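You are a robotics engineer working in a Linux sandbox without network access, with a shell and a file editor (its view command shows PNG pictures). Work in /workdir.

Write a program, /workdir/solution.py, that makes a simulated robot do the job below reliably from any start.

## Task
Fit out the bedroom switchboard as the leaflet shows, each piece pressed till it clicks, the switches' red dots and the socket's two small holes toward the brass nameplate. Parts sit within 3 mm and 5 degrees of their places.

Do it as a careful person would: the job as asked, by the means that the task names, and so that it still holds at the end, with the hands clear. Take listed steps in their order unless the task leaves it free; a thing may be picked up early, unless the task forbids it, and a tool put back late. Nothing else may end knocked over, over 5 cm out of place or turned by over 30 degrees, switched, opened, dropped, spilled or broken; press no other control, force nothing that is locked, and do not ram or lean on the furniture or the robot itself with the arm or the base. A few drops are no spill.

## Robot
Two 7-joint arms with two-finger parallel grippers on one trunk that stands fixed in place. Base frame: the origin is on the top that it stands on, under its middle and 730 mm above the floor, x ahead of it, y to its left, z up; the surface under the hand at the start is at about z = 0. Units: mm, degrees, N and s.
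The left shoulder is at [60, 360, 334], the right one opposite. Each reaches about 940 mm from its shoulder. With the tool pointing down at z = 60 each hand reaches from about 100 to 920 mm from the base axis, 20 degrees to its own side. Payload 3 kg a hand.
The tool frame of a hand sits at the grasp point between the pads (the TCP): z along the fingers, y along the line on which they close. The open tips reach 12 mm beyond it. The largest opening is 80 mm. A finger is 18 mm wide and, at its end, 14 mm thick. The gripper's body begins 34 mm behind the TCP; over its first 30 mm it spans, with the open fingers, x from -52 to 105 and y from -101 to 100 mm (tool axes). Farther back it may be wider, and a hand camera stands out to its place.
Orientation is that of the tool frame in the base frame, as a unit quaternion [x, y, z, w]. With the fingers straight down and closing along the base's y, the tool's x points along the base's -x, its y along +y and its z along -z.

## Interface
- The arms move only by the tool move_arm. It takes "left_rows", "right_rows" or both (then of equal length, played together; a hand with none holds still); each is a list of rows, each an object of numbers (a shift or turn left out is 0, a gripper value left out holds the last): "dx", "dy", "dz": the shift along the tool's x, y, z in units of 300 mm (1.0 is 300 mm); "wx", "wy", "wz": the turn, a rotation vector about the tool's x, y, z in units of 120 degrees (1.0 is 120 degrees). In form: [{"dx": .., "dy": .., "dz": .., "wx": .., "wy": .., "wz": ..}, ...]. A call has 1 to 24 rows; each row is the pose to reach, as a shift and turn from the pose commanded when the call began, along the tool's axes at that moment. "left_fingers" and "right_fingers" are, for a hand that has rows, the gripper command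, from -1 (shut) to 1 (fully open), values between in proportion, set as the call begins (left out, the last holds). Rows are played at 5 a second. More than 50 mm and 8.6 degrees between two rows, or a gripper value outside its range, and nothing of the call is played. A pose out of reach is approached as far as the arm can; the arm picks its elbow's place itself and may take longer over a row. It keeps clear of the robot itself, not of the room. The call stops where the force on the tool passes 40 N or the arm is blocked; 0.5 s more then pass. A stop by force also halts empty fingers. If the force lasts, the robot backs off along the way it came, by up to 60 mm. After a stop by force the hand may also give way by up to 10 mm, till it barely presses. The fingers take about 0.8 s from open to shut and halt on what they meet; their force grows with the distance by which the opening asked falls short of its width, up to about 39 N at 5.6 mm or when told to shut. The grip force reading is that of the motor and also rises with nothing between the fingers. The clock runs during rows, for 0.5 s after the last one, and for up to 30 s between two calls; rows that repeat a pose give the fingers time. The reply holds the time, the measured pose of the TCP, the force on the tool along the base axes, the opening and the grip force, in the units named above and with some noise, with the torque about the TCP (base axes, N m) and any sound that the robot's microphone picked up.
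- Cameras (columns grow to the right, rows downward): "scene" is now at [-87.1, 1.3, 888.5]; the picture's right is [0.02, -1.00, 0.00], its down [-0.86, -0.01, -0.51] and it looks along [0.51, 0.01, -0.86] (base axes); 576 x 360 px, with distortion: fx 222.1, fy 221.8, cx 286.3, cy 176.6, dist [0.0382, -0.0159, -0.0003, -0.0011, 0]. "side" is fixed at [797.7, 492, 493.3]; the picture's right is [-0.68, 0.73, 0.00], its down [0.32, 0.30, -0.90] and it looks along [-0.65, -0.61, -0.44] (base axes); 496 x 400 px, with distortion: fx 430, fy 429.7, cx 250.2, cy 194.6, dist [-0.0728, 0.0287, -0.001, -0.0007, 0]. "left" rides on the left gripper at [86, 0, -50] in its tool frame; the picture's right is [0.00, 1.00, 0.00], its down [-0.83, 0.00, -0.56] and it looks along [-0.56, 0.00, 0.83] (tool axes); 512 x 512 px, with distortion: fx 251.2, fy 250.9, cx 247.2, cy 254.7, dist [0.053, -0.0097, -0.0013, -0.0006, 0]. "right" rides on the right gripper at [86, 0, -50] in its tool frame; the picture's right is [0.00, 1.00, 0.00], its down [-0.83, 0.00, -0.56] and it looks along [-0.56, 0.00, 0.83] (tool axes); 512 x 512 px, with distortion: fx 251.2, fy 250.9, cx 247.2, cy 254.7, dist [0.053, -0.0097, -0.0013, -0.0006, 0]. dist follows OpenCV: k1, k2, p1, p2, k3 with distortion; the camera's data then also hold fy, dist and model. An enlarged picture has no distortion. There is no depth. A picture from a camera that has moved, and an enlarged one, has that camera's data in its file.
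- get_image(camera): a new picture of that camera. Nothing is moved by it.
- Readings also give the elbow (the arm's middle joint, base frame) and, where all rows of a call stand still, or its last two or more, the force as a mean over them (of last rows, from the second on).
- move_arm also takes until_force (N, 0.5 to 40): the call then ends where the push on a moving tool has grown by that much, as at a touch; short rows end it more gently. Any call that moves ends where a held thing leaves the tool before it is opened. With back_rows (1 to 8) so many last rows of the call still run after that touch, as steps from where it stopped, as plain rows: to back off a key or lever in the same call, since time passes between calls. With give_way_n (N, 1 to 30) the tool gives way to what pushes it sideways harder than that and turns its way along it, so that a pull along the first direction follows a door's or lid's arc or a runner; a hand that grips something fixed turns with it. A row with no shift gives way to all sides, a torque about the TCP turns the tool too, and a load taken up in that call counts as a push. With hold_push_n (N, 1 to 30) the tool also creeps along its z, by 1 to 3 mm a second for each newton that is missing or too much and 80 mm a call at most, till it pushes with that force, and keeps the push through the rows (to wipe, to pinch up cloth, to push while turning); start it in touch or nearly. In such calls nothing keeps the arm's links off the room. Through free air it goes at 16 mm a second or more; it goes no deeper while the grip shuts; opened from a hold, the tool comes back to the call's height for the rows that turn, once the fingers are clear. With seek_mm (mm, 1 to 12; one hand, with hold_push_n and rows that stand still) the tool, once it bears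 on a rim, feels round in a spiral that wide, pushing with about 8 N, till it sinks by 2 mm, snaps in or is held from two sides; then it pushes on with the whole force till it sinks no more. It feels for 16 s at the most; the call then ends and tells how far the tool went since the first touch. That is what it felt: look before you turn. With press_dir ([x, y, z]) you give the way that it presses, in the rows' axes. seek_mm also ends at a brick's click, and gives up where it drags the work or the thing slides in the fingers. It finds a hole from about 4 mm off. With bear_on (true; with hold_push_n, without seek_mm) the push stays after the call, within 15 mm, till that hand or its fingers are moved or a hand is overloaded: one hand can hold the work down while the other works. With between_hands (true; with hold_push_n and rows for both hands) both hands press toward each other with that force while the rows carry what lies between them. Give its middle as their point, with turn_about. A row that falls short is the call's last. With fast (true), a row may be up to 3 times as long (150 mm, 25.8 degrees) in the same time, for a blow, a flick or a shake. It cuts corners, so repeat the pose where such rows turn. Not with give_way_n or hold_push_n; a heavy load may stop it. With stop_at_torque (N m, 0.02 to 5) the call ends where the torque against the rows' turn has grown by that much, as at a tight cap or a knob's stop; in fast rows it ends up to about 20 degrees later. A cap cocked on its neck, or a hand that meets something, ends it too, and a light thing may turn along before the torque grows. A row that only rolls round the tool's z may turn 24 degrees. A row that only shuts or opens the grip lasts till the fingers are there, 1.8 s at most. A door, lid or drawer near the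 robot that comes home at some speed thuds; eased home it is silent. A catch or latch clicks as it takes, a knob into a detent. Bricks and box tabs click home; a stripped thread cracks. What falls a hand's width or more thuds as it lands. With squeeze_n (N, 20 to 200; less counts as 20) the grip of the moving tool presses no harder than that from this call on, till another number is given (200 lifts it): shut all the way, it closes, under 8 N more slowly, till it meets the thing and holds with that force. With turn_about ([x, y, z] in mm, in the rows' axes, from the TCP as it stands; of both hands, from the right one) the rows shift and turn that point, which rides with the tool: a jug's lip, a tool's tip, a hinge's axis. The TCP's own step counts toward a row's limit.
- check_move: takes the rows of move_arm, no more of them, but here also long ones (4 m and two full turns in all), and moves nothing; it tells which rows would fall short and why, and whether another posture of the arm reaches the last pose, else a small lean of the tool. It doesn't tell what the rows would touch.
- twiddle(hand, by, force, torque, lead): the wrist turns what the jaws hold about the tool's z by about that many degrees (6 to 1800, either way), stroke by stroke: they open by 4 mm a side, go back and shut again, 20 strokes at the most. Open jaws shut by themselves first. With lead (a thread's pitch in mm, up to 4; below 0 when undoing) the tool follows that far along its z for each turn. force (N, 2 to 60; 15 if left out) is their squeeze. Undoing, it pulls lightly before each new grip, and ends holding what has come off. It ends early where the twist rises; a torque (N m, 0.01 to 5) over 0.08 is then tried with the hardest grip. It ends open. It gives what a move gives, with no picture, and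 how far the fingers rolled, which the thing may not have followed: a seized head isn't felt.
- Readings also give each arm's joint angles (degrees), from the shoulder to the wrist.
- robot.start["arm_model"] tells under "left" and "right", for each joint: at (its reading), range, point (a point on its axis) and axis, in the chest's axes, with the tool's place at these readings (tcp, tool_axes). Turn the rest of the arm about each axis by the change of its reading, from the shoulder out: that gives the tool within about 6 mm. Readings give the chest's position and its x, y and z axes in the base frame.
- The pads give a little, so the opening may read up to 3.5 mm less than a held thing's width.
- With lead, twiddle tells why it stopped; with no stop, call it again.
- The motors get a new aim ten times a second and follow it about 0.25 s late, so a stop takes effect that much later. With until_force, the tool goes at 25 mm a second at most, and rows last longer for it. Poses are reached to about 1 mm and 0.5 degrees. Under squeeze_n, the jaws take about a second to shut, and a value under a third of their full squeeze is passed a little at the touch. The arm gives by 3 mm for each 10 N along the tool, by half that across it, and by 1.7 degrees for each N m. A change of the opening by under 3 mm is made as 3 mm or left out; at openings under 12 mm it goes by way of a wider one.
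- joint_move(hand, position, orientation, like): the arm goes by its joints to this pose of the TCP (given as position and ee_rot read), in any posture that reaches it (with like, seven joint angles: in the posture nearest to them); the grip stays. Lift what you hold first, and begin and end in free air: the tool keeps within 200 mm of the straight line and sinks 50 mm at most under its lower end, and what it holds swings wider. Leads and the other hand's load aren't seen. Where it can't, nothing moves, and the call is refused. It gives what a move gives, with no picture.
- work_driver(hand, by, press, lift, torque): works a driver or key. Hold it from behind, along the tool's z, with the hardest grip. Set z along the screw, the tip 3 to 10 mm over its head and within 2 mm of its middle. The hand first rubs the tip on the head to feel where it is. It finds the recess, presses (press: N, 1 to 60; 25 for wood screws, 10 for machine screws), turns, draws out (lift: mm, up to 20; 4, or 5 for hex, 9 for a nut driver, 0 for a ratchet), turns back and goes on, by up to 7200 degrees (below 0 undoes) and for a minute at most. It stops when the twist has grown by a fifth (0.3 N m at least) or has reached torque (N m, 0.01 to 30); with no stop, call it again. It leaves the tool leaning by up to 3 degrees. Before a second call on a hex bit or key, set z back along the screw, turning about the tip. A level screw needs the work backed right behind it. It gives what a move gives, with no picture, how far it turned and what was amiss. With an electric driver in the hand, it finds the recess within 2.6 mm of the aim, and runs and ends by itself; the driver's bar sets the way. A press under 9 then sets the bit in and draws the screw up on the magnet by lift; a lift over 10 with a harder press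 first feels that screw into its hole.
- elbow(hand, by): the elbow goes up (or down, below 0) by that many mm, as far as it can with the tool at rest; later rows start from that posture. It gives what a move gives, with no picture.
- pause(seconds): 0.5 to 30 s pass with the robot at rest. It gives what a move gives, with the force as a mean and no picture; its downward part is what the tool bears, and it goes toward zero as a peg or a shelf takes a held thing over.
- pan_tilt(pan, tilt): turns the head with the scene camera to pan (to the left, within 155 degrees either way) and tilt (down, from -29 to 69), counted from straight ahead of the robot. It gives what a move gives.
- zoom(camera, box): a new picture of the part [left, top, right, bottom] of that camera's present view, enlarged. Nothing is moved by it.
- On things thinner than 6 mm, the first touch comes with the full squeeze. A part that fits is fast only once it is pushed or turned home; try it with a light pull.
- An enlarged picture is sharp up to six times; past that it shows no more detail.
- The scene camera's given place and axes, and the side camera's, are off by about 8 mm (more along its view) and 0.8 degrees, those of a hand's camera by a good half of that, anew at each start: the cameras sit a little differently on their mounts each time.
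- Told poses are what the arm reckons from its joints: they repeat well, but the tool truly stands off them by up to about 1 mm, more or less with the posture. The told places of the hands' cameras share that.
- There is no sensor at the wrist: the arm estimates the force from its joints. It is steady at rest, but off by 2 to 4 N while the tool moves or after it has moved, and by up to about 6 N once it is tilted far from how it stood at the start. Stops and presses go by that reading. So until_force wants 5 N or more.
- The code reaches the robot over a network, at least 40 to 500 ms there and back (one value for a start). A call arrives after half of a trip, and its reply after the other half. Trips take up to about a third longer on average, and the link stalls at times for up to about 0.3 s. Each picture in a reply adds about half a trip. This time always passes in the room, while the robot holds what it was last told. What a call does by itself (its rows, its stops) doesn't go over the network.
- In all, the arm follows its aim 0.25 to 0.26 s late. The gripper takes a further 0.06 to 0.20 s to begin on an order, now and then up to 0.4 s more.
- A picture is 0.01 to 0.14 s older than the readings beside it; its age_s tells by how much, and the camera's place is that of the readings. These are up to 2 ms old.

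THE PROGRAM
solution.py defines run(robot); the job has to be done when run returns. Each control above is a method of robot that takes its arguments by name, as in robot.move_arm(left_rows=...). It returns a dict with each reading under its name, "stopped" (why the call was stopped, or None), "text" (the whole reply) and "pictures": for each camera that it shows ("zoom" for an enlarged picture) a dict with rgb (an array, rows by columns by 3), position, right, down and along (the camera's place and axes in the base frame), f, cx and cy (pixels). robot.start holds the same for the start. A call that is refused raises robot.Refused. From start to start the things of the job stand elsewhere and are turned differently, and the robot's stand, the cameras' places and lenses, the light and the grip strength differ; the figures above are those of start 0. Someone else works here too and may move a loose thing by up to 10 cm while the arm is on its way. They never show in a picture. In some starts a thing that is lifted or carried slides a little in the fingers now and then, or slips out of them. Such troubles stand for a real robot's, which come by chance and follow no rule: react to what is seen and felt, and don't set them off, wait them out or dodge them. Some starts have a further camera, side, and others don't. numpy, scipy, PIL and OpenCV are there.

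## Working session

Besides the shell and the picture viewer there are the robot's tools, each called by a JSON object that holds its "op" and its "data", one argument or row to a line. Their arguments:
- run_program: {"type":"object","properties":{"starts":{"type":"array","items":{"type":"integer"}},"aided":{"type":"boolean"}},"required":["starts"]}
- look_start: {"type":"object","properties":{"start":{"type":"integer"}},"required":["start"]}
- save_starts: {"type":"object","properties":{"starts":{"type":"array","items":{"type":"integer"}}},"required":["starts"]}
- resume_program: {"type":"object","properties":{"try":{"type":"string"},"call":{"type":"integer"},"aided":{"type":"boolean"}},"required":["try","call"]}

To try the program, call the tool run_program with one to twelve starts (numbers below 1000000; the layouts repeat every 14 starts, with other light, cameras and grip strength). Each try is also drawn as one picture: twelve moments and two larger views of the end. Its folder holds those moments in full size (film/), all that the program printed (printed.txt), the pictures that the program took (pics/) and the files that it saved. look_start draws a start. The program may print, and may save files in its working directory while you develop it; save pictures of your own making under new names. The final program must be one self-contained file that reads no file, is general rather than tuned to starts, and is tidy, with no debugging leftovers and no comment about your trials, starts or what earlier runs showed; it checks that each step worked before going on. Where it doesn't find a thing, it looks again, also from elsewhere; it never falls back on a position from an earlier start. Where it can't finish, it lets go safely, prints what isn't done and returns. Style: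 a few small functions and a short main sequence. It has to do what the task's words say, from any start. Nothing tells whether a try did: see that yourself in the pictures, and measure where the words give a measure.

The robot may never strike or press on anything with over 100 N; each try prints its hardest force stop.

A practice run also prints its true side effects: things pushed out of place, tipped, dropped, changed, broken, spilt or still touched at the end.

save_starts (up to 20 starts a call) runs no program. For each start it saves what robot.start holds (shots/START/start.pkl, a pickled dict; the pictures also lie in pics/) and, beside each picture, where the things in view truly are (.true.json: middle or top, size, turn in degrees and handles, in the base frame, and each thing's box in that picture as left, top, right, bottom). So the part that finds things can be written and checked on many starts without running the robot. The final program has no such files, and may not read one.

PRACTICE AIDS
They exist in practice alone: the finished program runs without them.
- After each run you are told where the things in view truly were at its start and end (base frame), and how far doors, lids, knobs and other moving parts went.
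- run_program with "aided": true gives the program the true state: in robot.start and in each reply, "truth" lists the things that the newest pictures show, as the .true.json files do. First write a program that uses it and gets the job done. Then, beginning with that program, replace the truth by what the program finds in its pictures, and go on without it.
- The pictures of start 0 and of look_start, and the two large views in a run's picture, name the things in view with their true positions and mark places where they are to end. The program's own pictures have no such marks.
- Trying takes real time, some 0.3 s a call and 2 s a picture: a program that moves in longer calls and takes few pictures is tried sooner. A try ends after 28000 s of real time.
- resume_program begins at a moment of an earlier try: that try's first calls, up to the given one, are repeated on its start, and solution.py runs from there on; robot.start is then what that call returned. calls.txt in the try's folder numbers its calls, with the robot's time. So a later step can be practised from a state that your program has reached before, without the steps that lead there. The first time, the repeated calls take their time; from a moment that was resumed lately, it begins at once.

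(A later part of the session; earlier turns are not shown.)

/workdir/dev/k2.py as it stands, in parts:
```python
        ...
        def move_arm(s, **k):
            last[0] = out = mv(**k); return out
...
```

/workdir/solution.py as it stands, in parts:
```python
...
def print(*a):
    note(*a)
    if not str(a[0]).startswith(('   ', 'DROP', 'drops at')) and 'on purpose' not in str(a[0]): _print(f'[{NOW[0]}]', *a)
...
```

```bash
cd /workdir && cat src/a_geometry.py src/b_models.py
```

```text
"""Fit out the bedroom switchboard as its leaflet shows.

Every thing is a set of convex shapes whose outline is fitted to the edges in the
hand cameras' pictures. A piece goes straight to its seat where one hand reaches
both, else by way of a free spot on the table. Lengths are in mm, angles in degrees.
"""
from contextlib import suppress
from copy import copy
from dataclasses import dataclass
from functools import cache
from heapq import heappop, heappush
from itertools import count, product

import cv2
import numpy as np
from numpy.linalg import inv, norm
from scipy.ndimage import median_filter
from scipy.optimize import least_squares
from scipy.spatial import ConvexHull
from scipy.spatial.transform import Rotation


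class Setback(Exception):
    """A step did not work out; it may be tried again after a new look."""


# ---------------------------------------------------------------- poses (4 x 4)

def unit(vectors):
    return vectors / (norm(vectors, axis=-1, keepdims=True) + 1e-9)


def rigid(rotation, position):
    T = np.eye(4)
    T[:3, :3], T[:3, 3] = rotation.as_matrix(), position
    return T


def pose(x=0, y=0, z=0, yaw=0, pitch=0):
    return rigid(Rotation.from_euler("ZY", [yaw, pitch], degrees=True), (x, y, z))


def turns(*yaws):
    return [pose(yaw=yaw) for yaw in yaws]


def hand_pose(x, y, z, yaw, lean=0):
    """Fingers down; a lean points them toward the side that the camera is on."""
    return pose(x, y, z, yaw, 180 + lean)


def twist(v):
    return rigid(Rotation.from_rotvec(v[3:6], degrees=True), v[:3])


def untwist(T):
    return np.r_[T[:3, 3], Rotation.from_matrix(T[:3, :3]).as_rotvec(degrees=True)]


def apply(T, points):
    return np.asarray(points, float) @ T[:3, :3].T + T[:3, 3]


def raised(T, dz):
    return pose(z=dz) @ T


def heading(T):
    return np.degrees(np.arctan2(-T[0, 1], T[1, 1]))


def tilt(T):
    return np.degrees(np.arccos(np.clip(T[2, 2], -1, 1)))


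def near(A, B, mm, degrees):
    gap = untwist(inv(A) @ B)
    return norm(gap[:3]) <= mm and norm(gap[3:]) <= degrees


# ---------------------------------------------------------------- the things

WHITE, GREY, BLACK = (225, 225, 225), (120, 120, 138), (22, 23, 26)
RED, YELLOW, BRASS = (210, 32, 32), (222, 188, 45), (175, 135, 45)
CREAM, SHADE, COAL = (226, 223, 203), (108, 106, 94), (48, 48, 56)
BROWN, MAHOGANY, GREEN = (118, 80, 46), (66, 32, 30), (30, 135, 50)
MAT, WOOD = (68, 122, 98), (128, 85, 58)


@dataclass(eq=False)
class Shape:
    """A convex solid or a flat patch."""
    points: np.ndarray
    colour: tuple
    shade: int = 0          # +1: brighter than what lies round it, -1: darker
    weight: float = 1.0     # how far its outline is trusted
    mark: bool = False      # tells its thing from others, so it has to be seen

    def __post_init__(self):
        flat = np.linalg.matrix_rank(self.points - self.points[0], 1e-3) < 3
        self.planes = None if flat else np.unique(ConvexHull(self.points).equations.round(4), axis=0)

    def moved(self, T):
        shape = copy(self)
        shape.points, shape.mark = apply(T, self.points), False
        shape.planes = None if self.planes is None else self.planes @ inv(T)
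        return shape


def block(width, depth, low, high, x=0, y=0, radius=0):
    corners = np.array(list(product((-1, 1), repeat=3)))[:, None]
    ball = np.array([d for d in product(range(3), repeat=3) if 1 in d], float)
    ball = radius * unit(ball) if radius else np.zeros((1, 3))
    half = np.array([width, depth, high - low]) / 2 - radius
    return (corners * (half + ball)).reshape(-1, 3) + (x, y, (low + high) / 2)


def lathe(*rings, x=0, y=0):
    a = np.linspace(0, 2 * np.pi, 24, endpoint=False)
    return np.vstack([np.c_[x + r * np.cos(a), y + r * np.sin(a), 0 * a + z] for r, z in rings])


def module(width, colour, *features, radius=1):
    body = np.vstack([block(width - 3.6, 38.7, 3, 20), block(width - 5.6, 36.7, 0, 0)])
    flange = Shape(block(width, 45, 20, 32, radius=radius), colour, int(colour == WHITE), mark=True)
    return [Shape(body, BLACK, -1), flange, *features]


def frame_bar(width, depth, x, y):
    """One of the cover frame's four bars, which shows best by its top."""
    return [Shape(block(width, depth, 0, 9, x, y), BROWN, weight=0),
            Shape(block(width, depth, 9, 9, x, y), BROWN, mark=True)]


ROCKER = np.vstack([block(18, 0, 32, 36.4, y=-16.9), block(18, 0, 32, 32.9, y=16.9)])
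DOT = apply(pose(0, -11.4, 37.1, 90, 6), lathe((3.55, 0), (3.55, -0.7)))
SHAPES = {
    "socket": module(45.2, WHITE, *[Shape(lathe((r, 32), x=x, y=y), SHADE, -1, mark=True)
                                    for r, x, y in ((3, -9.5, -9), (3, 9.5, -9), (4, 0, 12.5))], radius=0),
    "regulator": module(45.2, GREY, Shape(lathe((2.95, 32), (2.95, 41), (2.1, 42)), BRASS, mark=True)),
    "indicator": module(22.3, WHITE, Shape(block(13.8, 25.8, 32, 34.8, radius=0.5), RED, -1, mark=True)),
    "bell": module(22.3, GREY, Shape(lathe((8, 32), (8, 34.6), (7, 35.5)), YELLOW, mark=True)),
    "switch": module(22.3, WHITE, Shape(ROCKER, WHITE, weight=0), Shape(DOT, RED, -1, mark=True)),
    "frame": [*frame_bar(208.4, 6.5, 0, -26.75), *frame_bar(208.4, 6.5, 0, 26.75),
              *frame_bar(20.8, 60, -114.6, 0), *frame_bar(20.8, 60, 114.6, 0)],
    "knob": [Shape(lathe((14.9, 0), (14.9, 14), (10, 17)), COAL, -1, mark=True), Shape(lathe((4.1, 0)), BLACK, -1)],
    "light": [*[Shape(lathe((1.5, 0), (2.45, 2), (2.45, 15), x=x), BRASS, weight=0.3) for x in (-9.5, 9.5)],
              Shape(block(36.2, 24.2, 15, 37, radius=3.1), WHITE, 1, mark=True),
              Shape(lathe((7.5, 37), (13.3, 52), (13, 59.5), (5, 67)), GREEN, weight=0.5, mark=True)],
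}

# The turns of a piece that are easily mistaken for one another, and those with which it fits its seat.
ALIKE = dict.fromkeys(SHAPES, turns(0)) | {"socket": turns(0, 90, 180, 270), "regulator": turns(0, 90),
                                           "switch": turns(0, 180), "knob": [pose(), pose(z=17, pitch=180)]}
SAME = dict.fromkeys(SHAPES, turns(0, 180)) | {"socket": turns(0), "switch": turns(0),
                                               "knob": turns(*range(0, 360, 30))}
SMALL = [kind for kind in SHAPES if kind != "frame"]
STAND = {"frame": 8, "light": 3}                    # how high their holders lift them
ENTRY = {"frame": 12, "knob": 10, "light": 15}      # how deep they go in (else 20)

# The leaflet's steps: what goes where on the board (x along it, -y toward the nameplate).
STEPS = [("socket", pose(-34.5, 0, 32)), ("regulator", pose(80.5, 0, 32)),
         ("indicator", pose(-92, 0, 32)), ("bell", pose(23, 0, 32)),
         ("switch", pose(-69, 0, 32)), ("switch", pose(0, 0, 32)), ("switch", pose(46, 0, 32)),
         ("frame", pose(0, 0, 52)), ("knob", pose(80.5, 0, 64)), ("light", pose(-34.5, -9, 49))]


@cache
def board_shapes(done):
    """The switchboard with its first few pieces in place."""
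    shapes = [Shape(block(290, 110, 0, 18), MAHOGANY, weight=0),
              Shape(block(70, 14, 18.8, 18.8, y=-42.5), YELLOW, 1),
              Shape(block(250, 60, 18, 52), CREAM, 1)]
    for kind, seat in STEPS[done:7]:
        width = np.ptp(SHAPES[kind][0].points[:, 0]) + 1
        shapes.append(Shape(block(width, 39.7, 52, 52, x=seat[0, 3]), SHADE, -1))
    return shapes + [shape.moved(seat) for kind, seat in STEPS[:done] for shape in SHAPES[kind]]


def cloud(shapes, T=np.eye(4)):
    return apply(T, np.vstack([shape.points for shape in shapes]))


@cache
def middle(kind):
    """A piece's centre of mass."""
    solids = [shape.points for shape in SHAPES[kind] if shape.planes is not None]
    return np.average([(p.min(0) + p.max(0)) / 2 for p in solids], 0, [ConvexHull(p).volume for p in solids])


def grounded(kind, turn):
    """The piece so turned, touching the level z = 0, its middle over the origin."""
    T = rigid(turn, -turn.apply(middle(kind)))
    return raised(T, -cloud(SHAPES[kind], T)[:, 2].min())


@cache
def rests(kind):
    """How a piece can lie on a level top: on its foot, on its head, and on either kind of side."""
    faces = ConvexHull(cloud(SHAPES[kind]) - middle(kind)).equations
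    downs = [faces[np.argmax(faces[:, 3] - 100 * (faces[:, :3] @ side < 0.85)), :3] for side in np.eye(3)[::-1]]
    toppled = [grounded(kind, Rotation.align_vectors([(0, 0, -1)], [down])[0]) for down in downs]
    return [pose()] + {"frame": [], "light": toppled[1:], "knob": toppled[:2]}.get(kind, toppled)
```

```bash
cd /workdir && cat src/e_plan.py
```

```text
# ---------------------------------------------------------------- planning

CELL = 2            # the table is mapped in square cells, rows along y and columns along x
PLAN = np.dstack(np.meshgrid(np.arange(-100, 800, CELL), np.arange(-800, 800, CELL)))


def cells(points):
    return np.int32(np.round((points[:, :2] - PLAN[0, 0]) / CELL)).clip(0, np.array(PLAN.shape[1::-1]) - 1)


def under(heights, points):
    return heights[tuple(cells(points).T[::-1])]


def from_above(view):
    """The red, green and blue tones of the map's cells, zero where the view doesn't show them."""
    image = view.image.copy()
    for shape in view.blockers:
        corners = cv2.convexHull(np.int32(view.pixels(shape.points)))
        cv2.polylines(cv2.fillConvexPoly(image, corners, 0), [corners], True, 0, 21 if shape in view.hand else 5)
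    pixels = view.pixels(np.dstack([PLAN, np.full(PLAN.shape[:2], 8)]))
    return cv2.remap(image, np.float32(pixels), None, cv2.INTER_NEAREST).transpose(2, 0, 1)


def leaflet_edge(red, green, blue):
    """For each row of the map, the x from which on the white leaflet covers the table."""
    white = (blue > 0.86 * red) & (green < 1.05 * red) & (PLAN[..., 0] > 420)
    paper = cv2.drawContours(np.zeros(red.shape, np.uint8), blobs(white, 3, 3000), -1, 1, -1)
    return median_filter(np.where(paper, PLAN[..., 0], 2000).min(1), 71)[:, None]


def ground_seen(view):
    """Heights of the trays (green, 8 mm thick) and of the leaflet (leaning back from its foot) in a view."""
    red, green, blue = from_above(view)
    heights, edge = np.zeros(red.shape, np.float32), leaflet_edge(red, green, blue)
    for blob in blobs(green > 1.12 * red, 5, 3000):
        cv2.fillConvexPoly(heights, cv2.convexHull(blob), 8)
    leaflet = (PLAN[..., 0] >= edge) & (edge < np.sort(edge, 0)[35] + 45)
    return np.float32(np.where(leaflet, 10 + 1.5 * (PLAN[..., 0] - edge), heights))


def strays(view, ground):
    """The outlines (base frame) of colourless patches on the table and trays that no known thing accounts for."""
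    red, green, blue = from_above(view)
    hue = (green - red) / (green + red + 0.02)
    table = (abs(PLAN - (370, 0)) < (290, 560)).all(2) & (norm(abs(PLAN) - (40, 360), axis=2) > 100)
    table &= (red > 0) & (ground <= 8) & (PLAN[..., 0] < leaflet_edge(red, green, blue) - 4)
    plain = abs(hue - np.median(hue[table & (hue < -0.03)]) - 0.09) < 0.045     # halfway from the wood to the mats
    found = blobs(plain & table, 5, 150)
    return [np.c_[PLAN[0, 0] + CELL * blob[:, 0], np.full(len(blob), 8)] for blob in found]


def blobs(mask, thinnest, least):
    mask = cv2.morphologyEx(np.uint8(mask), cv2.MORPH_CLOSE, np.ones((3, 3)))
    mask = cv2.morphologyEx(mask, cv2.MORPH_OPEN, np.ones((thinnest, thinnest)))
    outlines = cv2.findContours(mask, cv2.RETR_EXTERNAL, cv2.CHAIN_APPROX_SIMPLE)[0]
    return [blob for blob in outlines if cv2.contourArea(blob) * CELL ** 2 > least]


def relief(heights, shapes):
    """The map of heights with these shapes on it."""
    for shape in shapes:
        patch = np.zeros_like(heights)
        cv2.fillConvexPoly(patch, cv2.convexHull(cells(shape.points)), shape.points[:, 2].max())
        heights = np.maximum(heights, patch)
    return cv2.dilate(heights, np.ones((3, 3)))


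def lattice(*spans, pitch=5):
    return np.array(list(product(*(np.linspace(a, b, int((b - a) / pitch) + 2) for a, b in spans))))


FINGER = np.vstack([lattice((-9, 9), (0, 14), (-11, 12)), lattice((-11, 11), (4, 26), (-34, -11))])
BODY = np.vstack([lattice((-32, 32), (-101, 101), (-34, -34)), lattice((-32, 32), (-101, 101), (-100, -40), pitch=12),
                  lattice((-52, 105), (-22, 22), (-34, -34)), lattice((-52, 105), (-22, 22), (-75, -40), pitch=12),
                  lattice((-55, 55), (-55, 55), (-260, -110), pitch=25)])

# How a piece is held: its grip's middle, how low the finger tips may be at the seat, the width for each heading.
WIDE, NARROW = {0: 45, 90: 45, 180: 45, 270: 45}, {0: 45, 90: 22.3, 180: 45, 270: 22.3}
HANDLES = {"socket": (26, 22, WIDE), "regulator": (26, 22, WIDE), "indicator": (26, 22, NARROW),
           "bell": (26, 22, NARROW), "switch": (26, 22, NARROW), "frame": (4.5, 1.8, {0: 60, 180: 60}),
           "knob": (8, 2.5, dict.fromkeys(range(0, 360, 30), 29.7)),
           "light": (26, 24, {0: 24.2, 90: 36.2, 180: 24.2, 270: 36.2})}
# The cost of holding a piece off its middle, toward the camera: that is how an end of the frame comes into view.
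SHIFTS = {"frame": {28: 0, 50: 2, 0: 4}, "socket": {0: 0, 12: 3, -12: 3}, "regulator": {0: 0, 12: 3, -12: 3}}
LEANS = {"switch": 15, "knob": 30, "light": 55}     # how far the hand may lean as it seats a piece (else 22.5)
SPARE = 14                                          # how much wider than a piece the fingers open


@dataclass(eq=False)
class Grip:
    arm: Arm
    tool: np.ndarray        # the tool's pose in the piece's frame
    width: float
    cost: float
    seating: float = None   # the further cost of seating the piece with it; None where that can't be
    rough: bool = False     # the piece turns as the fingers shut, so it can only be shifted


@dataclass(eq=False)
class Place:
    pose: np.ndarray
    cost: float = 0
    is_seat: bool = False


def grips(kind, arms):
    (height, floor, widths), shifts = HANDLES[kind], SHIFTS.get(kind, {0: 0})
    found = []
    for arm, yaw, lean, shift in product(arms, widths, np.arange(-180, 180, 7.5), shifts):
        frame = pose(yaw=yaw) @ hand_pose(-shift, 0, height, 0, lean)
        cost = shifts[shift] + (widths[yaw] < 25) * (9 if kind == "light" else 1)
        for back in (4, 9, 14) if abs(lean) > 30 else (4,):
            found.append(Grip(arm, frame @ pose(z=-back), widths[yaw], cost + 0.2 * (back - 4)))
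        if abs(lean) < 56:
            back = 12 + (floor - height + 9 * abs(np.sin(np.radians(lean)))) / np.cos(np.radians(lean))
            seating = (lean / 15) ** 2 if abs(lean) <= LEANS.get(kind, 22.5) else None
            found.append(Grip(arm, frame @ pose(z=-back), widths[yaw], cost + 0.3, seating))
    return found


def rough_grips(kind, T, arms):
    """Grips from any side on a piece that lies at T; those that would squeeze its face come last."""
    found = []
    for yaw, lean, roll, dz in product(range(0, 360, 15), range(-54, 55, 18), (0, -10, 10), (4, 10)):
        tool = inv(T) @ raised(hand_pose(*apply(T, middle(kind)), yaw, lean), dz) @ twist([0, 0, 0, roll, 0, 0])
        across = cloud(SHAPES[kind], inv(tool))[:, 1]
        width, tool = np.ptp(across), tool @ pose(y=(across.min() + across.max()) / 2)
        cost = 50 + (width + abs(roll) + dz) / 4 + 30 * tool[2, 1] ** 2
        found += [Grip(arm, tool, width, cost, rough=True) for arm in arms if width + SPARE < 80]
    return found


def workable(grip, place, shapes, heights, arms):
    """Can the hand hold the piece at that place and open there, touching nothing else?"""
    tool = place.pose @ grip.tool
    if not grip.arm.reaches(tool):
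        return False
    finger = FINGER + (0, (grip.width + SPARE) / 2, 0)
    fingers, body = apply(tool, np.vstack([finger, finger * (1, -1, 1)])), apply(tool, BODY)
    if (fingers[:, 2] < under(heights, fingers) + 1).any() or (body[:, 2] < under(heights, body) + 5).any():
        return False
    for arm in arms:
        if norm(body[:, :2] - arm.shoulder[:2], axis=1).min() < (92 if arm is grip.arm else 125):
            return False
    own = apply(inv(place.pose), body)
    return not any((own @ s.planes[:, :3].T + s.planes[:, 3] < 2).all(1).any() for s in shapes if s.planes is not None)


def route(start, goals, stopovers, choices, shapes, heights, arms):
    """The cheapest chain of place, grip, place, ... from the start to a goal, and its cost."""
    order, reached = count(), set()
    queue = [(0, next(order), [Place(start)])]
    while queue and goals:
        cost, _, chain = heappop(queue)
        last = chain[-1]
        pair = chain[-2:] if isinstance(last, Place) else chain[:-3:-1]
        if last in reached or len(chain) > 1 and not workable(*pair, shapes, heights, arms):
            continue
        reached.add(last)
        if last in goals:
            return cost, chain
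        for step in choices if isinstance(last, Place) else goals + stopovers:
            grip, place = (step, last) if isinstance(last, Place) else (last, step)
            steep = -place.pose[2, :3] @ grip.tool[:3, 2]
            level = abs(place.pose[2, :3] @ grip.tool[:3, 1]) < (0.2 if len(chain) > 1 else 0.4)
            if step not in reached and level and steep > 0.53 and not (place.is_seat and grip.seating is None):
                extra = step.cost + 10 * (1 - steep)
                if place.is_seat:
                    extra += grip.seating + max(0, 17 - grip.arm.bend(place.pose @ grip.tool)) ** 2 / 4
                heappush(queue, (cost + extra, next(order), chain + [step]))
    return np.inf, None
```

```bash
cd /workdir && cat src/c_vision.py
```

```text
# ---------------------------------------------------------------- seeing

def camera_pose(picture):
    axes = np.c_[picture["right"], picture["down"], picture["along"]]
    return rigid(Rotation.from_matrix(axes), picture["position"])


def tone(rgb):
    return np.sqrt(np.float32(rgb) / 255)


class View:
    """An undistorted picture, its camera, and the solids in the way (base frame)."""

    def __init__(self, picture, mount, hand):
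        self.image = cv2.GaussianBlur(tone(picture["rgb"]), (0, 0), 1.0)
        self.f, self.centre = picture["f"], np.array([picture["cx"], picture["cy"]])
        self.told = camera_pose(picture)
        self.camera = self.told @ mount
        self.hand, self.blockers = hand, list(hand)

    def past(self, blockers, points):
        """The view with those of these blockers that may hide any of the points."""
        view, pixels = copy(self), self.pixels(points)
        low, high = pixels.min(0) - self.f / 10, pixels.max(0) + self.f / 10
        spans = {shape: self.pixels(shape.points) for shape in blockers if shape.planes is not None}
        view.blockers = [shape for shape, span in spans.items() if all(span.min(0) < high) and all(span.max(0) > low)]
        return view

    def pixels(self, points, camera=None):
        seen = apply(inv(self.camera if camera is None else camera), points)
        return self.f * seen[..., :2] / np.maximum(seen[..., 2:], 5) + self.centre

    def on_level(self, pixel, z):
        ray = self.camera[:3, :3] @ np.r_[(pixel - self.centre) / self.f, 1]
        return self.camera[:3, 3] + ray * (z - self.camera[2, 3]) / ray[2]

    def sample(self, pixels):
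        return cv2.remap(self.image, np.float32(pixels), None, cv2.INTER_LINEAR, borderMode=cv2.BORDER_REPLICATE)

    def inside(self, pixels):
        return ((pixels > 6) & (pixels < np.array(self.image.shape[1::-1]) - 7)).all(-1)

    def shows(self, points):
        """Which of the points are in the picture and behind none of the blockers?"""
        seen = self.inside(self.pixels(points))
        for shape in self.blockers:
            if shape.planes is not None:
                seen[seen] = ~hidden(points[seen], self.camera[:3, 3], shape.planes)
        return seen


def hidden(points, eye, planes):
    """Which of the points lie behind the convex solid, seen from the eye?"""
    ends = points + unit(eye - points)
    a = planes[:, :3] @ eye + planes[:, 3] - 0.25
    b = ends @ planes[:, :3].T + planes[:, 3] - 0.25
    t = a / np.where(a == b, 1e-9, a - b)
    return np.where(a >= b, t, 0).max(1).clip(0) < np.where(a < b, t, 1).min(1).clip(max=1)


def rim(view, shape, T):
    """Evenly spaced points (thing's frame) on a shape's outline, with their outward normals."""
    ahead = apply(inv(view.camera) @ T, shape.points)[:, 2] - 15
    if ahead.max() < 5:
        return np.zeros((0, 3)), np.zeros((0, 2))
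    a, b = np.nonzero((ahead[:, None] > 0) & (ahead < 0))
    t = (ahead[a] / (ahead[a] - ahead[b]))[:, None]
    points = np.vstack([shape.points[ahead > 0], shape.points[a] * (1 - t) + shape.points[b] * t])
    corners, depth = view.pixels(apply(T, points)), apply(inv(view.camera) @ T, points)[:, 2]
    a = cv2.convexHull(np.float32(corners), returnPoints=False)[:, 0]
    b = np.roll(a, -1)
    side = corners[b] - corners[a]
    length = norm(side, axis=1) + 1e-9
    run = np.r_[0, np.cumsum(length)]
    number = int(np.clip(run[-1] / 7, 16, 1500))
    along = (np.arange(number) + 0.5) * run[-1] / number
    k = np.searchsorted(run, along) - 1
    t = (along - run[k]) / length[k]
    t = (t * depth[a[k]] / (t * depth[a[k]] + (1 - t) * depth[b[k]]))[:, None]
    return points[a[k]] * (1 - t) + points[b[k]] * t, side[k, ::-1] * (1, -1) / length[k, None]


def outline(view, shapes, T):
    """The visible outline: points (thing's frame), normals in the picture, and whose they are."""
    rims = [(*rim(view, shape, T), k) for k, shape in enumerate(shapes) if shape.weight]
    points, normals = (np.vstack([r[i] for r in rims]) for i in (0, 1))
    owner = np.concatenate([np.full(len(r[0]), r[2]) for r in rims])
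    seen, eye = view.shows(apply(T, points)), (inv(T) @ view.camera)[:3, 3]
    for k, shape in enumerate(shapes):
        if shape.planes is not None:
            test = seen & (owner != k)
            seen[test] = ~hidden(points[test], eye, shape.planes)
    return points[seen], normals[seen], owner[seen]


@dataclass
class Match:
    """Points of an outline and the picture's edges next to them."""
    points: np.ndarray
    normals: np.ndarray
    owner: np.ndarray
    edges: np.ndarray
    weight: np.ndarray
    scale: float            # pixels per mm

    def gaps(self, view, T, camera=None):
        return ((view.pixels(apply(T, self.points), camera) - self.edges) * self.normals).sum(1) / self.scale


def match(view, shapes, T, reach):
    """Find the best edge within `reach` mm across each point of the outline."""
    points, normals, owner = outline(view, shapes, T)
    if len(points) < 12:
        raise Setback("too little of the thing is in view")
    pixels = view.pixels(apply(T, points))
    scale = view.f / np.median(apply(inv(view.camera) @ T, points)[:, 2])
    span = max(3, int(reach * scale))
    steps = np.arange(-span - 2, span + 3)
    lines = pixels[:, None] + steps[:, None] * normals[:, None]
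    profile = sum(view.sample(lines + k * normals[:, None, ::-1] * (1, -1)) for k in (-2, 0, 2)) / 3
    slope = profile[:, 2:] - profile[:, :-2]
    strength = norm(slope, axis=2)
    strength[np.array([s.shade for s in shapes])[owner, None] * slope.sum(2) > 0] *= 0.2
    before, at, after = strength[:, :-2], strength[:, 1:-1], strength[:, 2:]
    merit = (at >= np.maximum(np.maximum(before, after), 0.02)) * at / (at + 0.06)
    best = np.arange(len(points)), (merit * np.exp(-(steps[2:-2] / span) ** 2)).argmax(1)
    shift = (before - after)[best] / (2 * (before - 2 * at + after)[best] - 1e-9)
    edges = pixels + (steps[2:-2][best[1]] + shift.clip(-0.5, 0.5))[:, None] * normals
    weight = merit[best] * np.array([s.weight for s in shapes])[owner]
    return Match(points, normals, owner, edges, weight, scale)


def tint_gap(seen, colour):
    """How far a good part of the seen tones is from a paint's hue, allowing for shadow and glare."""
    paints = tone((colour + np.outer((-0.12, 0, 0.15, 0.3, 0.5), np.subtract(255, colour))).clip(0))
    return np.quantile(norm(unit(seen)[:, None] - unit(paints), axis=2).min(1), 0.35)


def support(view, shapes, T):
    """From 0 to 1: how well the picture bears out the thing, each of its marks included."""
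    m = match(view, shapes, T, 1.5)
    good = (m.weight > 0) & (abs(m.gaps(view, T)) < max(0.5, 1.2 / m.scale))
    inner = view.sample((m.edges - max(2, 1.3 * m.scale) * m.normals)[None])[0]
    scores = [good.mean()]
    for k, shape in enumerate(shapes):
        own = m.owner == k
        if shape.mark and own.sum() >= 8:
            scores += [good[own].mean() + 0.2, 1.6 - 5 * tint_gap(inner[own], shape.colour)]
    return min(scores)


def exposed(view, shapes, T):
    """Is the thing within the picture, its marks mostly behind nothing else?"""
    marks = cloud([shape for shape in shapes if shape.mark], T)
    return view.inside(view.pixels(cloud(shapes, T))).mean() > 0.9 and view.shows(marks).mean() > 0.6


def refine(view, shapes, guess, slack, axes, start):
    """Shift and turn the guess, by about `slack` along and about `axes`, till its outline meets the edges."""
    def moved(x):
        return axes @ twist(x * slack) @ inv(axes) @ guess

    x = start / slack
    for reach in np.geomspace(np.clip(slack[:3].max(), 1.5, 4), 0.8, 6):
        m = match(view, shapes, moved(x), reach)
        gaps = m.gaps(view, moved(x))
        rates = np.array([m.gaps(view, moved(x + nudge)) - gaps for nudge in 0.01 * np.eye(6)]) / 0.01
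        step = np.zeros(6)
        for tolerance in reach / np.array([1, 2, 3, 4]):
            weight = m.weight ** 2 / (1 + ((gaps + step @ rates) / tolerance) ** 2)
            weight *= (1500 * m.scale / view.f) ** 2 / (weight.sum() + 1e-9)
            step = -np.linalg.solve(rates * weight @ rates.T + np.eye(6), rates * weight @ gaps + x)
        x = x + step
    return moved(x)


def fit(view, shapes, guess, slack, axes=None):
    """The best supported pose near the guess, and its support."""
    view, slack = view.past(view.blockers, cloud(shapes, guess)), np.array(slack, float)
    axes = pose(*apply(guess, cloud(shapes).mean(0))) if axes is None else axes
    ladders = [5 * np.arange(-(size // 5), size // 5 + 1) for size in slack]
    best = guess, 0.0
    for start in sorted(product(*ladders), key=lambda start: norm(start / slack))[:49]:
        try:
            T = refine(view, shapes, guess, slack, axes, np.array(start))
            best = max(best, (T, support(view, shapes, T)), key=lambda found: found[1])
        except Setback:
            continue
        if best[1] > 0.88:
            break
    return best


def best_fit(view, shapes, guesses, variants, slack):
    """The best of the fits from several guesses, each in several variants; the first where they are as good."""
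    best = None, -1
    for guess, variant in product(guesses, variants):
        found = fit(view, shapes, guess @ variant, slack)
        best = found if found[1] > best[1] + 0.03 else best
        if best[1] > 0.93:
            break
    return best


def traits(image):
    """Mostly hue, which shadows leave alone, and a little brightness."""
    length = norm(image, axis=2, keepdims=True) + 0.05
    return np.float32(np.dstack([image / length, 0.2 * length]))


def sketch(view, shapes, T, middle, ground, shrink):
    """The thing as it would look round that pixel on a rim of ground, and the mask of what is drawn."""
    corners = [(view.pixels(apply(T, shape.points)) - middle) / shrink for shape in shapes]
    half = abs(np.vstack(corners)).max(0).astype(int) + 4
    size = 2 * half + 1
    paint, mask = np.full((*3 * size[::-1], 3), ground, np.uint8), np.zeros(size[::-1], np.uint8)
    eye = (inv(T) @ view.camera)[2, 3]
    for k in np.argsort([-abs(shape.points[:, 2].mean() - eye) for shape in shapes], kind="stable"):
        heights = apply(T, shapes[k].points)[:, 2]
        spots, top = np.int32(3 * (corners[k] + half + 0.5)), heights >= heights.max() - 6
        cv2.fillConvexPoly(mask, cv2.convexHull(spots // 3), 1)
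        cv2.fillConvexPoly(paint, cv2.convexHull(spots), np.multiply(shapes[k].colour, 0.55))
        cv2.fillConvexPoly(paint, cv2.convexHull(spots[top]), shapes[k].colour)
    paint = cv2.GaussianBlur(cv2.resize(tone(paint), size, interpolation=cv2.INTER_AREA), (0, 0), 0.6)
    return traits(paint), np.float32(cv2.dilate(mask, np.ones((5, 5), np.uint8)))


def sightings(view, shapes, rest, ground, number, span):
    """The likeliest poses, with their scores, of a thing that lies as `rest` somewhere in the view."""
    points = cloud(shapes, rest)
    middle = points.min(0) + np.ptp(points, axis=0) * (0.5, 0.5, 0.85)
    shrink, step = (4, 4) if np.ptp(points) > 150 else (max(2, round(view.f / 250)), 15)
    image = traits(cv2.resize(view.image, None, fx=1 / shrink, fy=1 / shrink, interpolation=cv2.INTER_AREA))
    pad, tile = 150, int(0.52 * view.f / shrink)
    scores, yaws = np.full(image.shape[:2], -1.0), np.zeros(image.shape[:2])
    image = cv2.copyMakeBorder(image, pad, pad, pad, pad, cv2.BORDER_REPLICATE)

    def placed(pixel, yaw):
        return pose(*view.on_level(pixel, middle[2]), yaw) @ pose(*-middle) @ rest

    for row, column, yaw in product(range(0, len(scores), tile), range(0, len(scores.T), tile), range(0, span, step)):
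        best = scores[row:row + tile, column:column + tile]
        pixel = shrink * (np.array([column, row]) + np.array(best.shape[::-1]) / 2)
        paint, mask = sketch(view, shapes, placed(pixel, yaw), pixel, ground, shrink)
        top, left = np.array([row, column]) + pad - np.array(mask.shape) // 2
        crop = image[top:top + len(mask) + len(best) - 1, left:left + len(mask.T) + len(best.T) - 1]
        score = np.nan_to_num(cv2.matchTemplate(crop, paint, cv2.TM_CCOEFF_NORMED, mask=mask), posinf=0, neginf=0)
        yaws[row:row + tile, column:column + tile][score > best] = yaw
        np.maximum(best, score, out=best)
    found = []
    for _ in range(number):
        row, column = np.unravel_index(scores.argmax(), scores.shape)
        found.append((scores[row, column], placed(shrink * np.array([column + 0.5, row + 0.5]) - 0.5, yaws[row, column])))
        cv2.circle(scores, (int(column), int(row)), 9, -1, -1)
    return found
```

```bash
cd /workdir && sed -n 78,90p runs/026_start65/calls.txt | cut -c1-400; cat dev/j6.py; cat dev/build.sh; cat dev/drop.py; cat dev/sub.py
```

```text
78 189.3 s move_arm
79 190.3 s move_arm
80 193.1 s move_arm
81 194.2 s move_arm
82 195.4 s move_arm
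83 196.6 s move_arm
84 197.4 s move_arm
85 198.1 s move_arm
86 199.8 s move_arm
87 200.6 s move_arm
88 200.6 s zoom
89 206.2 s move_arm
90 207.2 s move_arm
exec(open('/workdir/dev/lib.py').read())
def bend(T, side):
    sh=np.array([60,360*(1 if side=='left' else -1),334.])
    flange=T[:3,3]-207*T[:3,2]-sh; out=unit(flange*(1,1,0))
    wrist=flange-88*unit(out-(out@T[:3,2])*T[:3,2]); far,high=wrist@out,wrist[2]; D=np.hypot(far,high)
    a=np.arccos(np.clip((392.8**2+D*D-326.6**2)/(2*392.8*D),-1,1))
    return 90-12.1-np.degrees(a-np.arctan2(high,far))-np.degrees(np.arcsin(T[:3,2]@out)), far, np.degrees(np.arcsin(T[:3,2]@np.cross((0,0,1),out)))
if __name__=='__main__':
    rows=[]
    for d in sorted(glob.glob('runs/0[12]*/state.pkl')):
        if int(d[5:8])<17: continue
        ERR,SN=pickle.load(open(d,'rb')); cur=[]
        for e in ERR:
            if e['why']=='insert/press': cur.append(e)
            elif cur:
                b,far,side=bend(cur[-1]['at'],cur[-1]['side'])
                wob=max(norm((q['at']-p['at'])[:2,3]) for p,q in zip(cur,cur[1:])) if len(cur)>1 else 0
                rows.append((b,far,side,wob,max(c['force'][2] for c in cur),sum(not c['ok'] for c in cur),d[5:16],cur[0]['call'])); cur=[]
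    a=np.array([r[:6] for r in rows])
    for lo,hi in ((-20,8),(8,10),(10,12),(12,14),(14,16),(16,19),(19,23),(23,30),(30,90)):
        m=(a[:,0]>=lo)&(a[:,0]<hi)
        if m.any(): print(lo,hi,'n',m.sum(),'wobble',np.percentile(a[m,3],[50,90,100]),'F',np.percentile(a[m,4],[50,100]),'stops',a[m,5].sum())
    for r in rows:
        if r[5] or r[3]>1.3: print(np.array(r[:6]),r[6:])
#!/bin/sh
cd /workdir
if [ "$1" = final ]; then cat src/[a-z]_*.py > solution.py; else cat src/[a-z]_*.py $1 dev/rec.py > solution.py; fi
python3 -c "import ast;ast.parse(open('solution.py').read())" && wc -l solution.py

# ---- forced drops (development only)
DROPS = {}
_pick0 = Job.pick
def _pick(self, piece, grip, place):
    if 'rng' not in DROPS:
        DROPS['rng'] = rng = np.random.default_rng(int(abs(self.board[0, 3] * 1000 + self.board[1, 3] * 77)))
        DROPS['steps'] = {int(rng.choice([7, 7, 7, 7, 7, 8, 9, 9, 9, 1, 3, 6]))}
        print('drops at', DROPS['steps'])
    rng, origin = DROPS['rng'], piece.pose
    if not _pick0(self, piece, grip, place): return False
    if self.done in DROPS['steps']:
        DROPS['steps'].remove(self.done); arm = grip.arm
        if piece.kind == 'frame' and rng.random() < 0.2:
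            h = relief(self.ground * 0, self.scene())
            for _ in range(200):
                a = rng.uniform(0, 2 * np.pi); c = origin[:3, 3]
                T = pose(*c + rng.uniform(50, 100) * np.array([np.cos(a), np.sin(a), 0]), rng.uniform(-30, 30)) @ pose(*-c) @ origin
                if not under(h, apply(T, lattice((-130, 130), (-35, 35), (0, 0)))).any() and workable(grip, Place(T), SHAPES['frame'], relief(self.ground, self.scene()), self.arms): break
            arm.travel(self.load.tool_for(raised(T, 25))); arm.feel(self.load.tool_for(raised(T, -16)), 6, 2)
            print('DROP (moved) frame', self.load.where()[:3, 3], heading(T))
            arm.play([arm.aim] * 5, 76); arm.play(arm.path(arm.aim, raised(arm.aim, 60))); arm.play([arm.aim] * 6, 0)
            raise Setback('dropped on purpose')
        way = arm.way(arm.aim, self.load.tool_for(raised(place.pose, 45)))
        k = 4 if rng.random() < 0.8 else int(rng.integers(3, max(4, len(way) - 2)))
        sway = 2 if piece.kind == 'frame' else 6
        tw = twist(np.r_[0, 0, 0, rng.uniform(-sway, sway, 2), 0])
        arm.play(way[:k] + [way[k - 1] @ tw])
        print('DROP', piece.kind, arm.at[:3, 3], f'row {k} of {len(way)}')
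        more = [T @ tw for T in way[k:k + 3]]
        arm.play(more + more[-1:] * 3, grip.width + 14); arm.play([arm.aim] * 6, 0)
        raise Setback('dropped on purpose')
    return True
Job.pick = _pick
def sub(path, old, new, n=1):
    s=open('/workdir/'+path).read(); assert s.count(old)>=1, (path, old); open('/workdir/'+path,'w').write(s.replace(old,new,n))
G,B,V,A,P,J=['src/'+n+'.py' for n in 'a_geometry b_models c_vision d_arm e_plan f_job'.split()]
```

```bash
cd /workdir && cat dev/lib.py; cat dev/best.py; for s in 56 65; do grep -n "MOVE socket" -A22 runs/026_start$s/trace.txt | cut -c1-220 | grep -v "pick/"; done
```

```text
import glob, pickle, sys, time
exec(''.join(open(f).read() for f in sorted(glob.glob('/workdir/src/[a-z]_*.py'))))
np.set_printoptions(precision=2, suppress=True, linewidth=200)
from PIL import Image
def load(run):
    return pickle.load(open(glob.glob(f'/workdir/runs/{run}/log.pkl')[0], 'rb'))
def view_of(e, mount=None):
    return View(e['picture'], e['mount'] if mount is None else mount, [s.moved(e['at']) for s in hand_shapes(e['opening'])])
def draw(e, v, items, size=None):
    im = np.ascontiguousarray(e['picture']['rgb']).copy()
    k = 1 if size is None else size / im.shape[0]
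    im = cv2.resize(im, None, fx=k, fy=k, interpolation=cv2.INTER_CUBIC)
    for shapes, T in items:
        p, n, o = outline(v, shapes, T)
        for q in v.pixels(apply(T, p)):
            cv2.circle(im, tuple(np.int32(((q + .5) * k - .5) * 8)), 8, (255, 0, 255), -1, cv2.LINE_AA, 3)
    return im
def sheet(ims, path, cols=4, size=400, labels=None):
    ims = [cv2.resize(i, (size, size), interpolation=cv2.INTER_AREA) for i in ims]
    if labels:
        for i, l in zip(ims, labels): cv2.putText(i, str(l), (4, 16), 0, 0.5, (255, 255, 0), 1, cv2.LINE_AA)
    while len(ims) % cols: ims.append(np.zeros_like(ims[0]))
    Image.fromarray(np.vstack([np.hstack(ims[i:i + cols]) for i in range(0, len(ims), cols)])).save(path)
NAMES={'empty switchboard':'board','indicator module':'indicator','bell module':'bell','socket module':'socket','regulator module':'regulator','switch module':'switch','cover frame':'frame','fan knob':'knob','night light':'light'}
_load=load
def load(run):
    L=_load(run)
    for e in L:
        if 'jpg' in e['picture']: e['picture']['rgb']=cv2.imdecode(e['picture']['jpg'],1)
    return L
def shapes_of(name): return board_shapes(int(name[5:])) if name.startswith('board') else SHAPES[name]
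def parts(view, shapes, T):
    m = match(view, shapes, T, 1.5)
    good = (m.weight > 0) & (abs(m.gaps(view, T)) < max(0.5, 1.2 / m.scale))
    inner = view.sample((m.edges - max(2, 1.3 * m.scale) * m.normals)[None])[0]
    return [(k, int((m.owner==k).sum()), round(good[m.owner==k].mean(),2), round(float(1.6-5*tint_gap(inner[m.owner==k], s.colour)),2)) for k,s in enumerate(shapes) if (m.owner==k).any()]
class _R: pass
def job_at(run, call):
    ERR,SN=pickle.load(open(f'/workdir/runs/{run}/state.pkl','rb')); s=next(s for s in SN if s['call']>=call)
    r=_R(); r.start=pickle.load(open('/workdir/shots/0/start.pkl','rb')); job=Job(r)
    job.done,job.board,job.ground=s['done'],s['board'],np.float32(s['ground']); job.loose=[Piece(k,T) for k,T in s['loose']]
    return job
exec(open('/workdir/dev/lib.py').read())
# RUN:first-last ... : the close views of a survey, with their best fit
ims=[];lab=[]
for a in sys.argv[3:]:
    r,span=a.split(':'); L=load(r); i0,i1=map(int,(span+'-'+span).split('-')[:2])
    for i in range(i0,i1+1):
        e=L[i]
        if 'lookout' in e['why'] or not e['fits'] or ('identify' not in e['why'] and i0!=i1): continue
        f=max(e['fits'],key=lambda f:f['sure']); v=view_of(e); v.blockers+=[Shape(p,BLACK) for p in e['fits'][0]['blockers']]
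        ims.append(draw(e,v,[(shapes_of(f['name']),f['T'])])); lab.append(f"{r[-2:]} {i} {f['name']} {f['sure']:.2f} t{tilt(f['T']):.0f} z{f['T'][2,3]:.0f}")
sheet(ims,'/workdir/pics/a.png',int(sys.argv[1]),int(sys.argv[2]),lab)
11:[56 t135] MOVE socket [296.  255.4   9. ] right w45 yaw 90 lean 7 -> seat 89 lean 7 tilt 0>0 0s [7 6] [-10  -5]
12-[56 t135] drops at {9}
16-[69 t163]   v34 line_up/look socket sure 0.98 moved [ 0. -0.  0.  0.  0.  0.] at [211.8 -49.9  90.3] -90.8
17-[69 t163]   v34 line_up/look board0 sure 0.98 moved [ 0.9 -1.8  0.5 -0.  -0.   0. ] at [209.7 -84.8   0.5] -90.6
18-[72 t166]   v35 line_up/look socket sure 0.91 moved [ 0.1  0.   0.1  0.   0.1 -0. ] at [209.8 -50.2  56.5] -90.8
19-[72 t166]   v35 line_up/look board0 sure 0.99 moved [ 0.   0.1 -0.1 -0.  -0.1  0. ] at [209.8 -84.9   0.4] -90.6
20-[73 t167]    entry [-0.5  0.3 22.1  0.   0.2 -0.2]
21-[74 t170]    in [ 0.1  0.2  1.9  0.   0.2 -0.2]
22-[75 t171]    press 1.2 [0.1 1.2 2.5] False
23-[76 t172]     stopped: row 2 (right hand): the force on the tool passed its limit at 55 N (the readings are from after the stop) | heard: snap [210.2, -48.3, 66.8] [-0.9, 1.3, -4.9] 44.7
24-[76 t172]    press 0.0 [-0.9  1.3 -4.9] True
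25-[79 t175]   v36 press/look board0 sure 0.99 moved [ 0.4  0.6 -0.1 -0.  -0.  -0.2] at [209.9 -85.6   0.4] -90.7
26-[79 t175]   v36 press/look socket sure 0.82 moved [ 0.   0.2  0.1  0.  -0.  -0. ] at [210.4 -50.9  32.4] -90.8
27-[79 t175]   v36 press/look socket sure 0.82 moved [ 0.   0.1  0.2  0.  -0.  -0. ] at [210.4 -50.9  32.5] -90.8
28-[79 t175]    seated [-0.2  0.   0.1  0.   0.  -0. ] 0.8156424581005587
29-[79 t175] MOVE regulator [296.  154.8   7.5] left w45 yaw 180 lean -0 -> seat -1 lean 0 tilt 0>0 0s [-26 -14] [71 12]
30-[81 t180]     TEXT ['stops so far: 1, the hardest at 55 N'] [-32.9, -25.1, -26.7, 153.8, -14.1, 49.8, -18.0] [0.0, -36.0, -0.1, 142.7, 0.2, 73.5, -0.1]
11:[63 t167] MOVE socket [294.  254.4   8.9] right w45 yaw 89 lean 7 -> seat 86 lean 7 tilt 0>0 0s [-30 -16] [13  4]
12-[63 t167] drops at {7}
16-[74 t185]   v39 line_up/look socket sure 0.90 moved [ 0.1 -0.   0.1 -0.   0.   0. ] at [202.2 -39.2  90. ] -94.3
17-[74 t185]   v39 line_up/look board0 sure 0.99 moved [ 0.6 -1.   0.3 -0.  -0.   0.9] at [199.4 -74.4   0.3] -93.4
18-[77 t188]   v40 line_up/look socket sure 0.93 moved [ 0.2  0.1 -0.4 -0.  -1.2 -0. ] at [201.6 -38.9  57.1] -93.3
19-[77 t188]   v40 line_up/look board0 sure 0.99 moved [-0.   0.2 -0.1 -0.   0.   0.1] at [199.7 -74.4   0.2] -93.3
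20-[79 t190]    entry [-0.4 -0.2 22.2 -0.2 -0.   0. ]
21-[80 t193]    in [-0.2 -0.1  2.4 -0.2 -0.   0. ]
22-[81 t194]    press 1.9 [-2.  -2.3 10.2] False
23-[82 t195]    press 1.6 [-2.3 -4.6 15.6] False
24-[83 t197]     stopped:  | heard: snap [202.8, -38.5, 66.4] [-2.7, -5.9, 19.4] 44.7
25-[83 t197]    press 0.5 [-2.7 -5.9 19.4] True
26-[84 t197]     stopped: row 2 (right hand): the force on the tool passed its limit at 174 N (the readings are from after the stop) | heard: None [202.4, -37.7, 65.4] [-6.8, -5.9, 26.2] 58.8
27-[85 t198]     stopped: row 1 (right hand): the force on the tool passed its limit at 121 N (the readings are from after the stop) | heard: None [202.8, -37.7, 65.2] [-0.7, 0.0, -0.4] 68.9
28-[87 t201]     stopped: row 2 (right hand): the held thing left the tool | heard: None [202.9, -37.6, 82.5] [-1.2, -0.5, 0.7] 58.8
29-[88 t201]   v41 press/look board0 sure 0.98 moved [ 0.4 -0.9 -0.2 -0.   0.   0.1] at [198.5 -74.1  -0.1] -93.2
30-[88 t201]   v41 press/look socket sure 0.83 moved [-0.   0.3  0.1  0.  -0.   0.1] at [200.5 -39.4  32. ] -93.2
31-[88 t201]   v41 press/look socket sure 0.83 moved [-0.   0.2  0.1  0.  -0.   0.1] at [200.5 -39.5  32. ] -93.2
32-[88 t201]    seated [-0.3 -0.   0.1  0.   0.   0.1] 0.8275862068965517
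33-[88 t201] MOVE regulator [292.1 154.    8. ] left w45 yaw 179 lean -0 -> seat -3 lean 0 tilt 0>0 0s [-30 -16] [ 56 -22]
```

```bash
cd /workdir && cat > dev/exp1.py <<'E'
import numpy as np
from scipy.spatial.transform import Rotation
def run(robot):
    side='right'; s=robot.start
    R=Rotation.from_quat(s[side+'_ee_rot']).as_matrix()
    def show(tag,r): print(tag, r[side+'_position'], r[side+'_contact_force'], r[side+'_width'], r[side+'_joint angles'], r.get('stopped'), r.get('heard'))
    def up(*dzs, **k):
        rows=[dict(zip(('dx','dy','dz'),(R.T@[0,0,dz]/300).tolist())) for dz in dzs]
        r=robot.move_arm(**{side+'_rows':rows},**k); show(str(dzs)+str(k),r); return r
    show('start',s)
    up(4.1)
    up(0,0,0,0,0,right_fingers=0.475)
    for k in range(8):
        r=up(-0.5,-1,-1)
        if r['stopped'] or r[side+'_contact_force'][2]>22: break
    up(0,0,0,0,0)
    up(5,10)
E
cp dev/exp1.py solution.py
```

```text
(no output)
```

{"op": "resume_program", "data": {
  "try": "026_start65",
  "call": 83,
  "aided": true
}}

```text
start 65: the program ran to its end; ended at 209 s after 10 calls; force stops 0; side effects: none; picture: runs/027_start65/film.png
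truly, at the start (base frame, mm): empty switchboard middle [201.0, -74.0, 26.0], turned -93.0 degrees; indicator module middle [380.0, 245.0, 26.0], turned -90.0 degrees; bell module middle [210.0, 205.0, 26.0], turned -90.0 degrees; socket module middle [295.0, 255.0, 24.0], turned -90.0 degrees; regulator module middle [295.0, 155.0, 29.0], turned -90.0 degrees; switch module middle [210.0, 275.0, 27.0], turned -90.0 degrees; switch module middle [210.0, 135.0, 27.0], turned 90.0 degrees; switch module middle [380.0, 165.0, 27.0], turned -90.0 degrees; cover frame middle [299.0, -326.0, 21.0], turned 2.0 degrees; fan knob middle [243.0, -423.0, 17.0], turned -88.0 degrees; night light middle [388.0, -418.0, 45.0], turned -88.0 degrees; switchboard leaflet middle [566.0, 40.0, 133.0], turned -94.0 degrees; cover board middle [301.0, -371.0, 13.0], turned -88.0 degrees; module board middle [295.0, 205.0, 4.0], turned -90.0 degrees
truly, at the end (base frame, mm): empty switchboard middle [201.0, -74.0, 26.0], turned -93.0 degrees; indicator module middle [380.0, 245.0, 26.0], turned -90.0 degrees; bell module middle [210.0, 205.0, 26.0], turned -90.0 degrees; socket module middle [203.0, -39.0, 48.0], turned -93.0 degrees; regulator module middle [295.0, 155.0, 29.0], turned -90.0 degrees; switch module middle [210.0, 275.0, 27.0], turned -90.0 degrees; switch module middle [210.0, 135.0, 27.0], turned 90.0 degrees; switch module middle [380.0, 165.0, 27.0], turned -90.0 degrees; cover frame middle [299.0, -326.0, 21.0], turned 2.0 degrees; fan knob middle [243.0, -423.0, 17.0], turned -88.0 degrees; night light middle [388.0, -418.0, 45.0], turned -88.0 degrees; module board middle [295.0, 205.0, 4.0], turned -90.0 degrees; cover board middle [301.0, -371.0, 13.0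], turned -88.0 degrees; switchboard leaflet middle [566.0, 40.0, 133.0], turned -94.0 degrees
start [202.9, -38.4, 66.3] [-2.7, -5.9, 19.4] 44.7 [10.6, 12.7, 49.6, 157.3, -31.7, 25.8, 3.6] None snap
(4.1,){} [202.9, -38.4, 66.3] [-0.9, -0.6, 2.4] 44.7 [10.7, 12.7, 49.6, 157.3, -31.7, 25.8, 3.6] None None
(0, 0, 0, 0, 0){'right_fingers': 0.475} [202.8, -38.4, 66.3] [-0.9, -0.4, 2.3] 58.8 [10.7, 12.7, 49.6, 157.3, -31.7, 25.8, 3.6] None None
(-0.5, -1, -1){} [203.0, -38.6, 65.6] [-1.0, -1.2, 1.1] 58.8 [10.9, 12.9, 49.3, 157.2, -32.1, 25.7, 4.0] None None
(-0.5, -1, -1){} [203.1, -38.6, 65.5] [-1.6, -2.2, 4.9] 58.8 [11.1, 12.8, 49.1, 157.3, -32.4, 25.7, 4.2] None None
(-0.5, -1, -1){} [203.1, -38.6, 65.5] [-2.1, -3.7, 9.5] 58.6 [11.1, 12.8, 49.1, 157.3, -32.4, 25.7, 4.3] None None
(-0.5, -1, -1){} [203.2, -38.6, 65.4] [-3.0, -5.2, 14.4] 58.6 [11.1, 12.9, 49.0, 157.3, -32.5, 25.6, 4.3] None None
(-0.5, -1, -1){} [203.2, -38.6, 65.4] [-3.4, -6.6, 18.6] 58.6 [11.1, 12.9, 49.0, 157.3, -32.5, 25.6, 4.3] None None
(-0.5, -1, -1){} [203.2, -38.6, 65.4] [-4.9, -5.1, 22.3] 58.6 [11.1, 12.8, 49.0, 157.4, -32.6, 25.3, 4.3] None None
(0, 0, 0, 0, 0){} [203.2, -38.6, 65.4] [-4.8, -5.1, 22.4] 58.6 [11.1, 12.8, 49.0, 157.4, -32.6, 25.3, 4.3] None None
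(5, 10){} [203.2, -39.6, 69.7] [-0.4, -1.1, 0.3] 58.8 [9.6, 11.6, 51.0, 157.7, -29.7, 25.9, 2.1] None None
```

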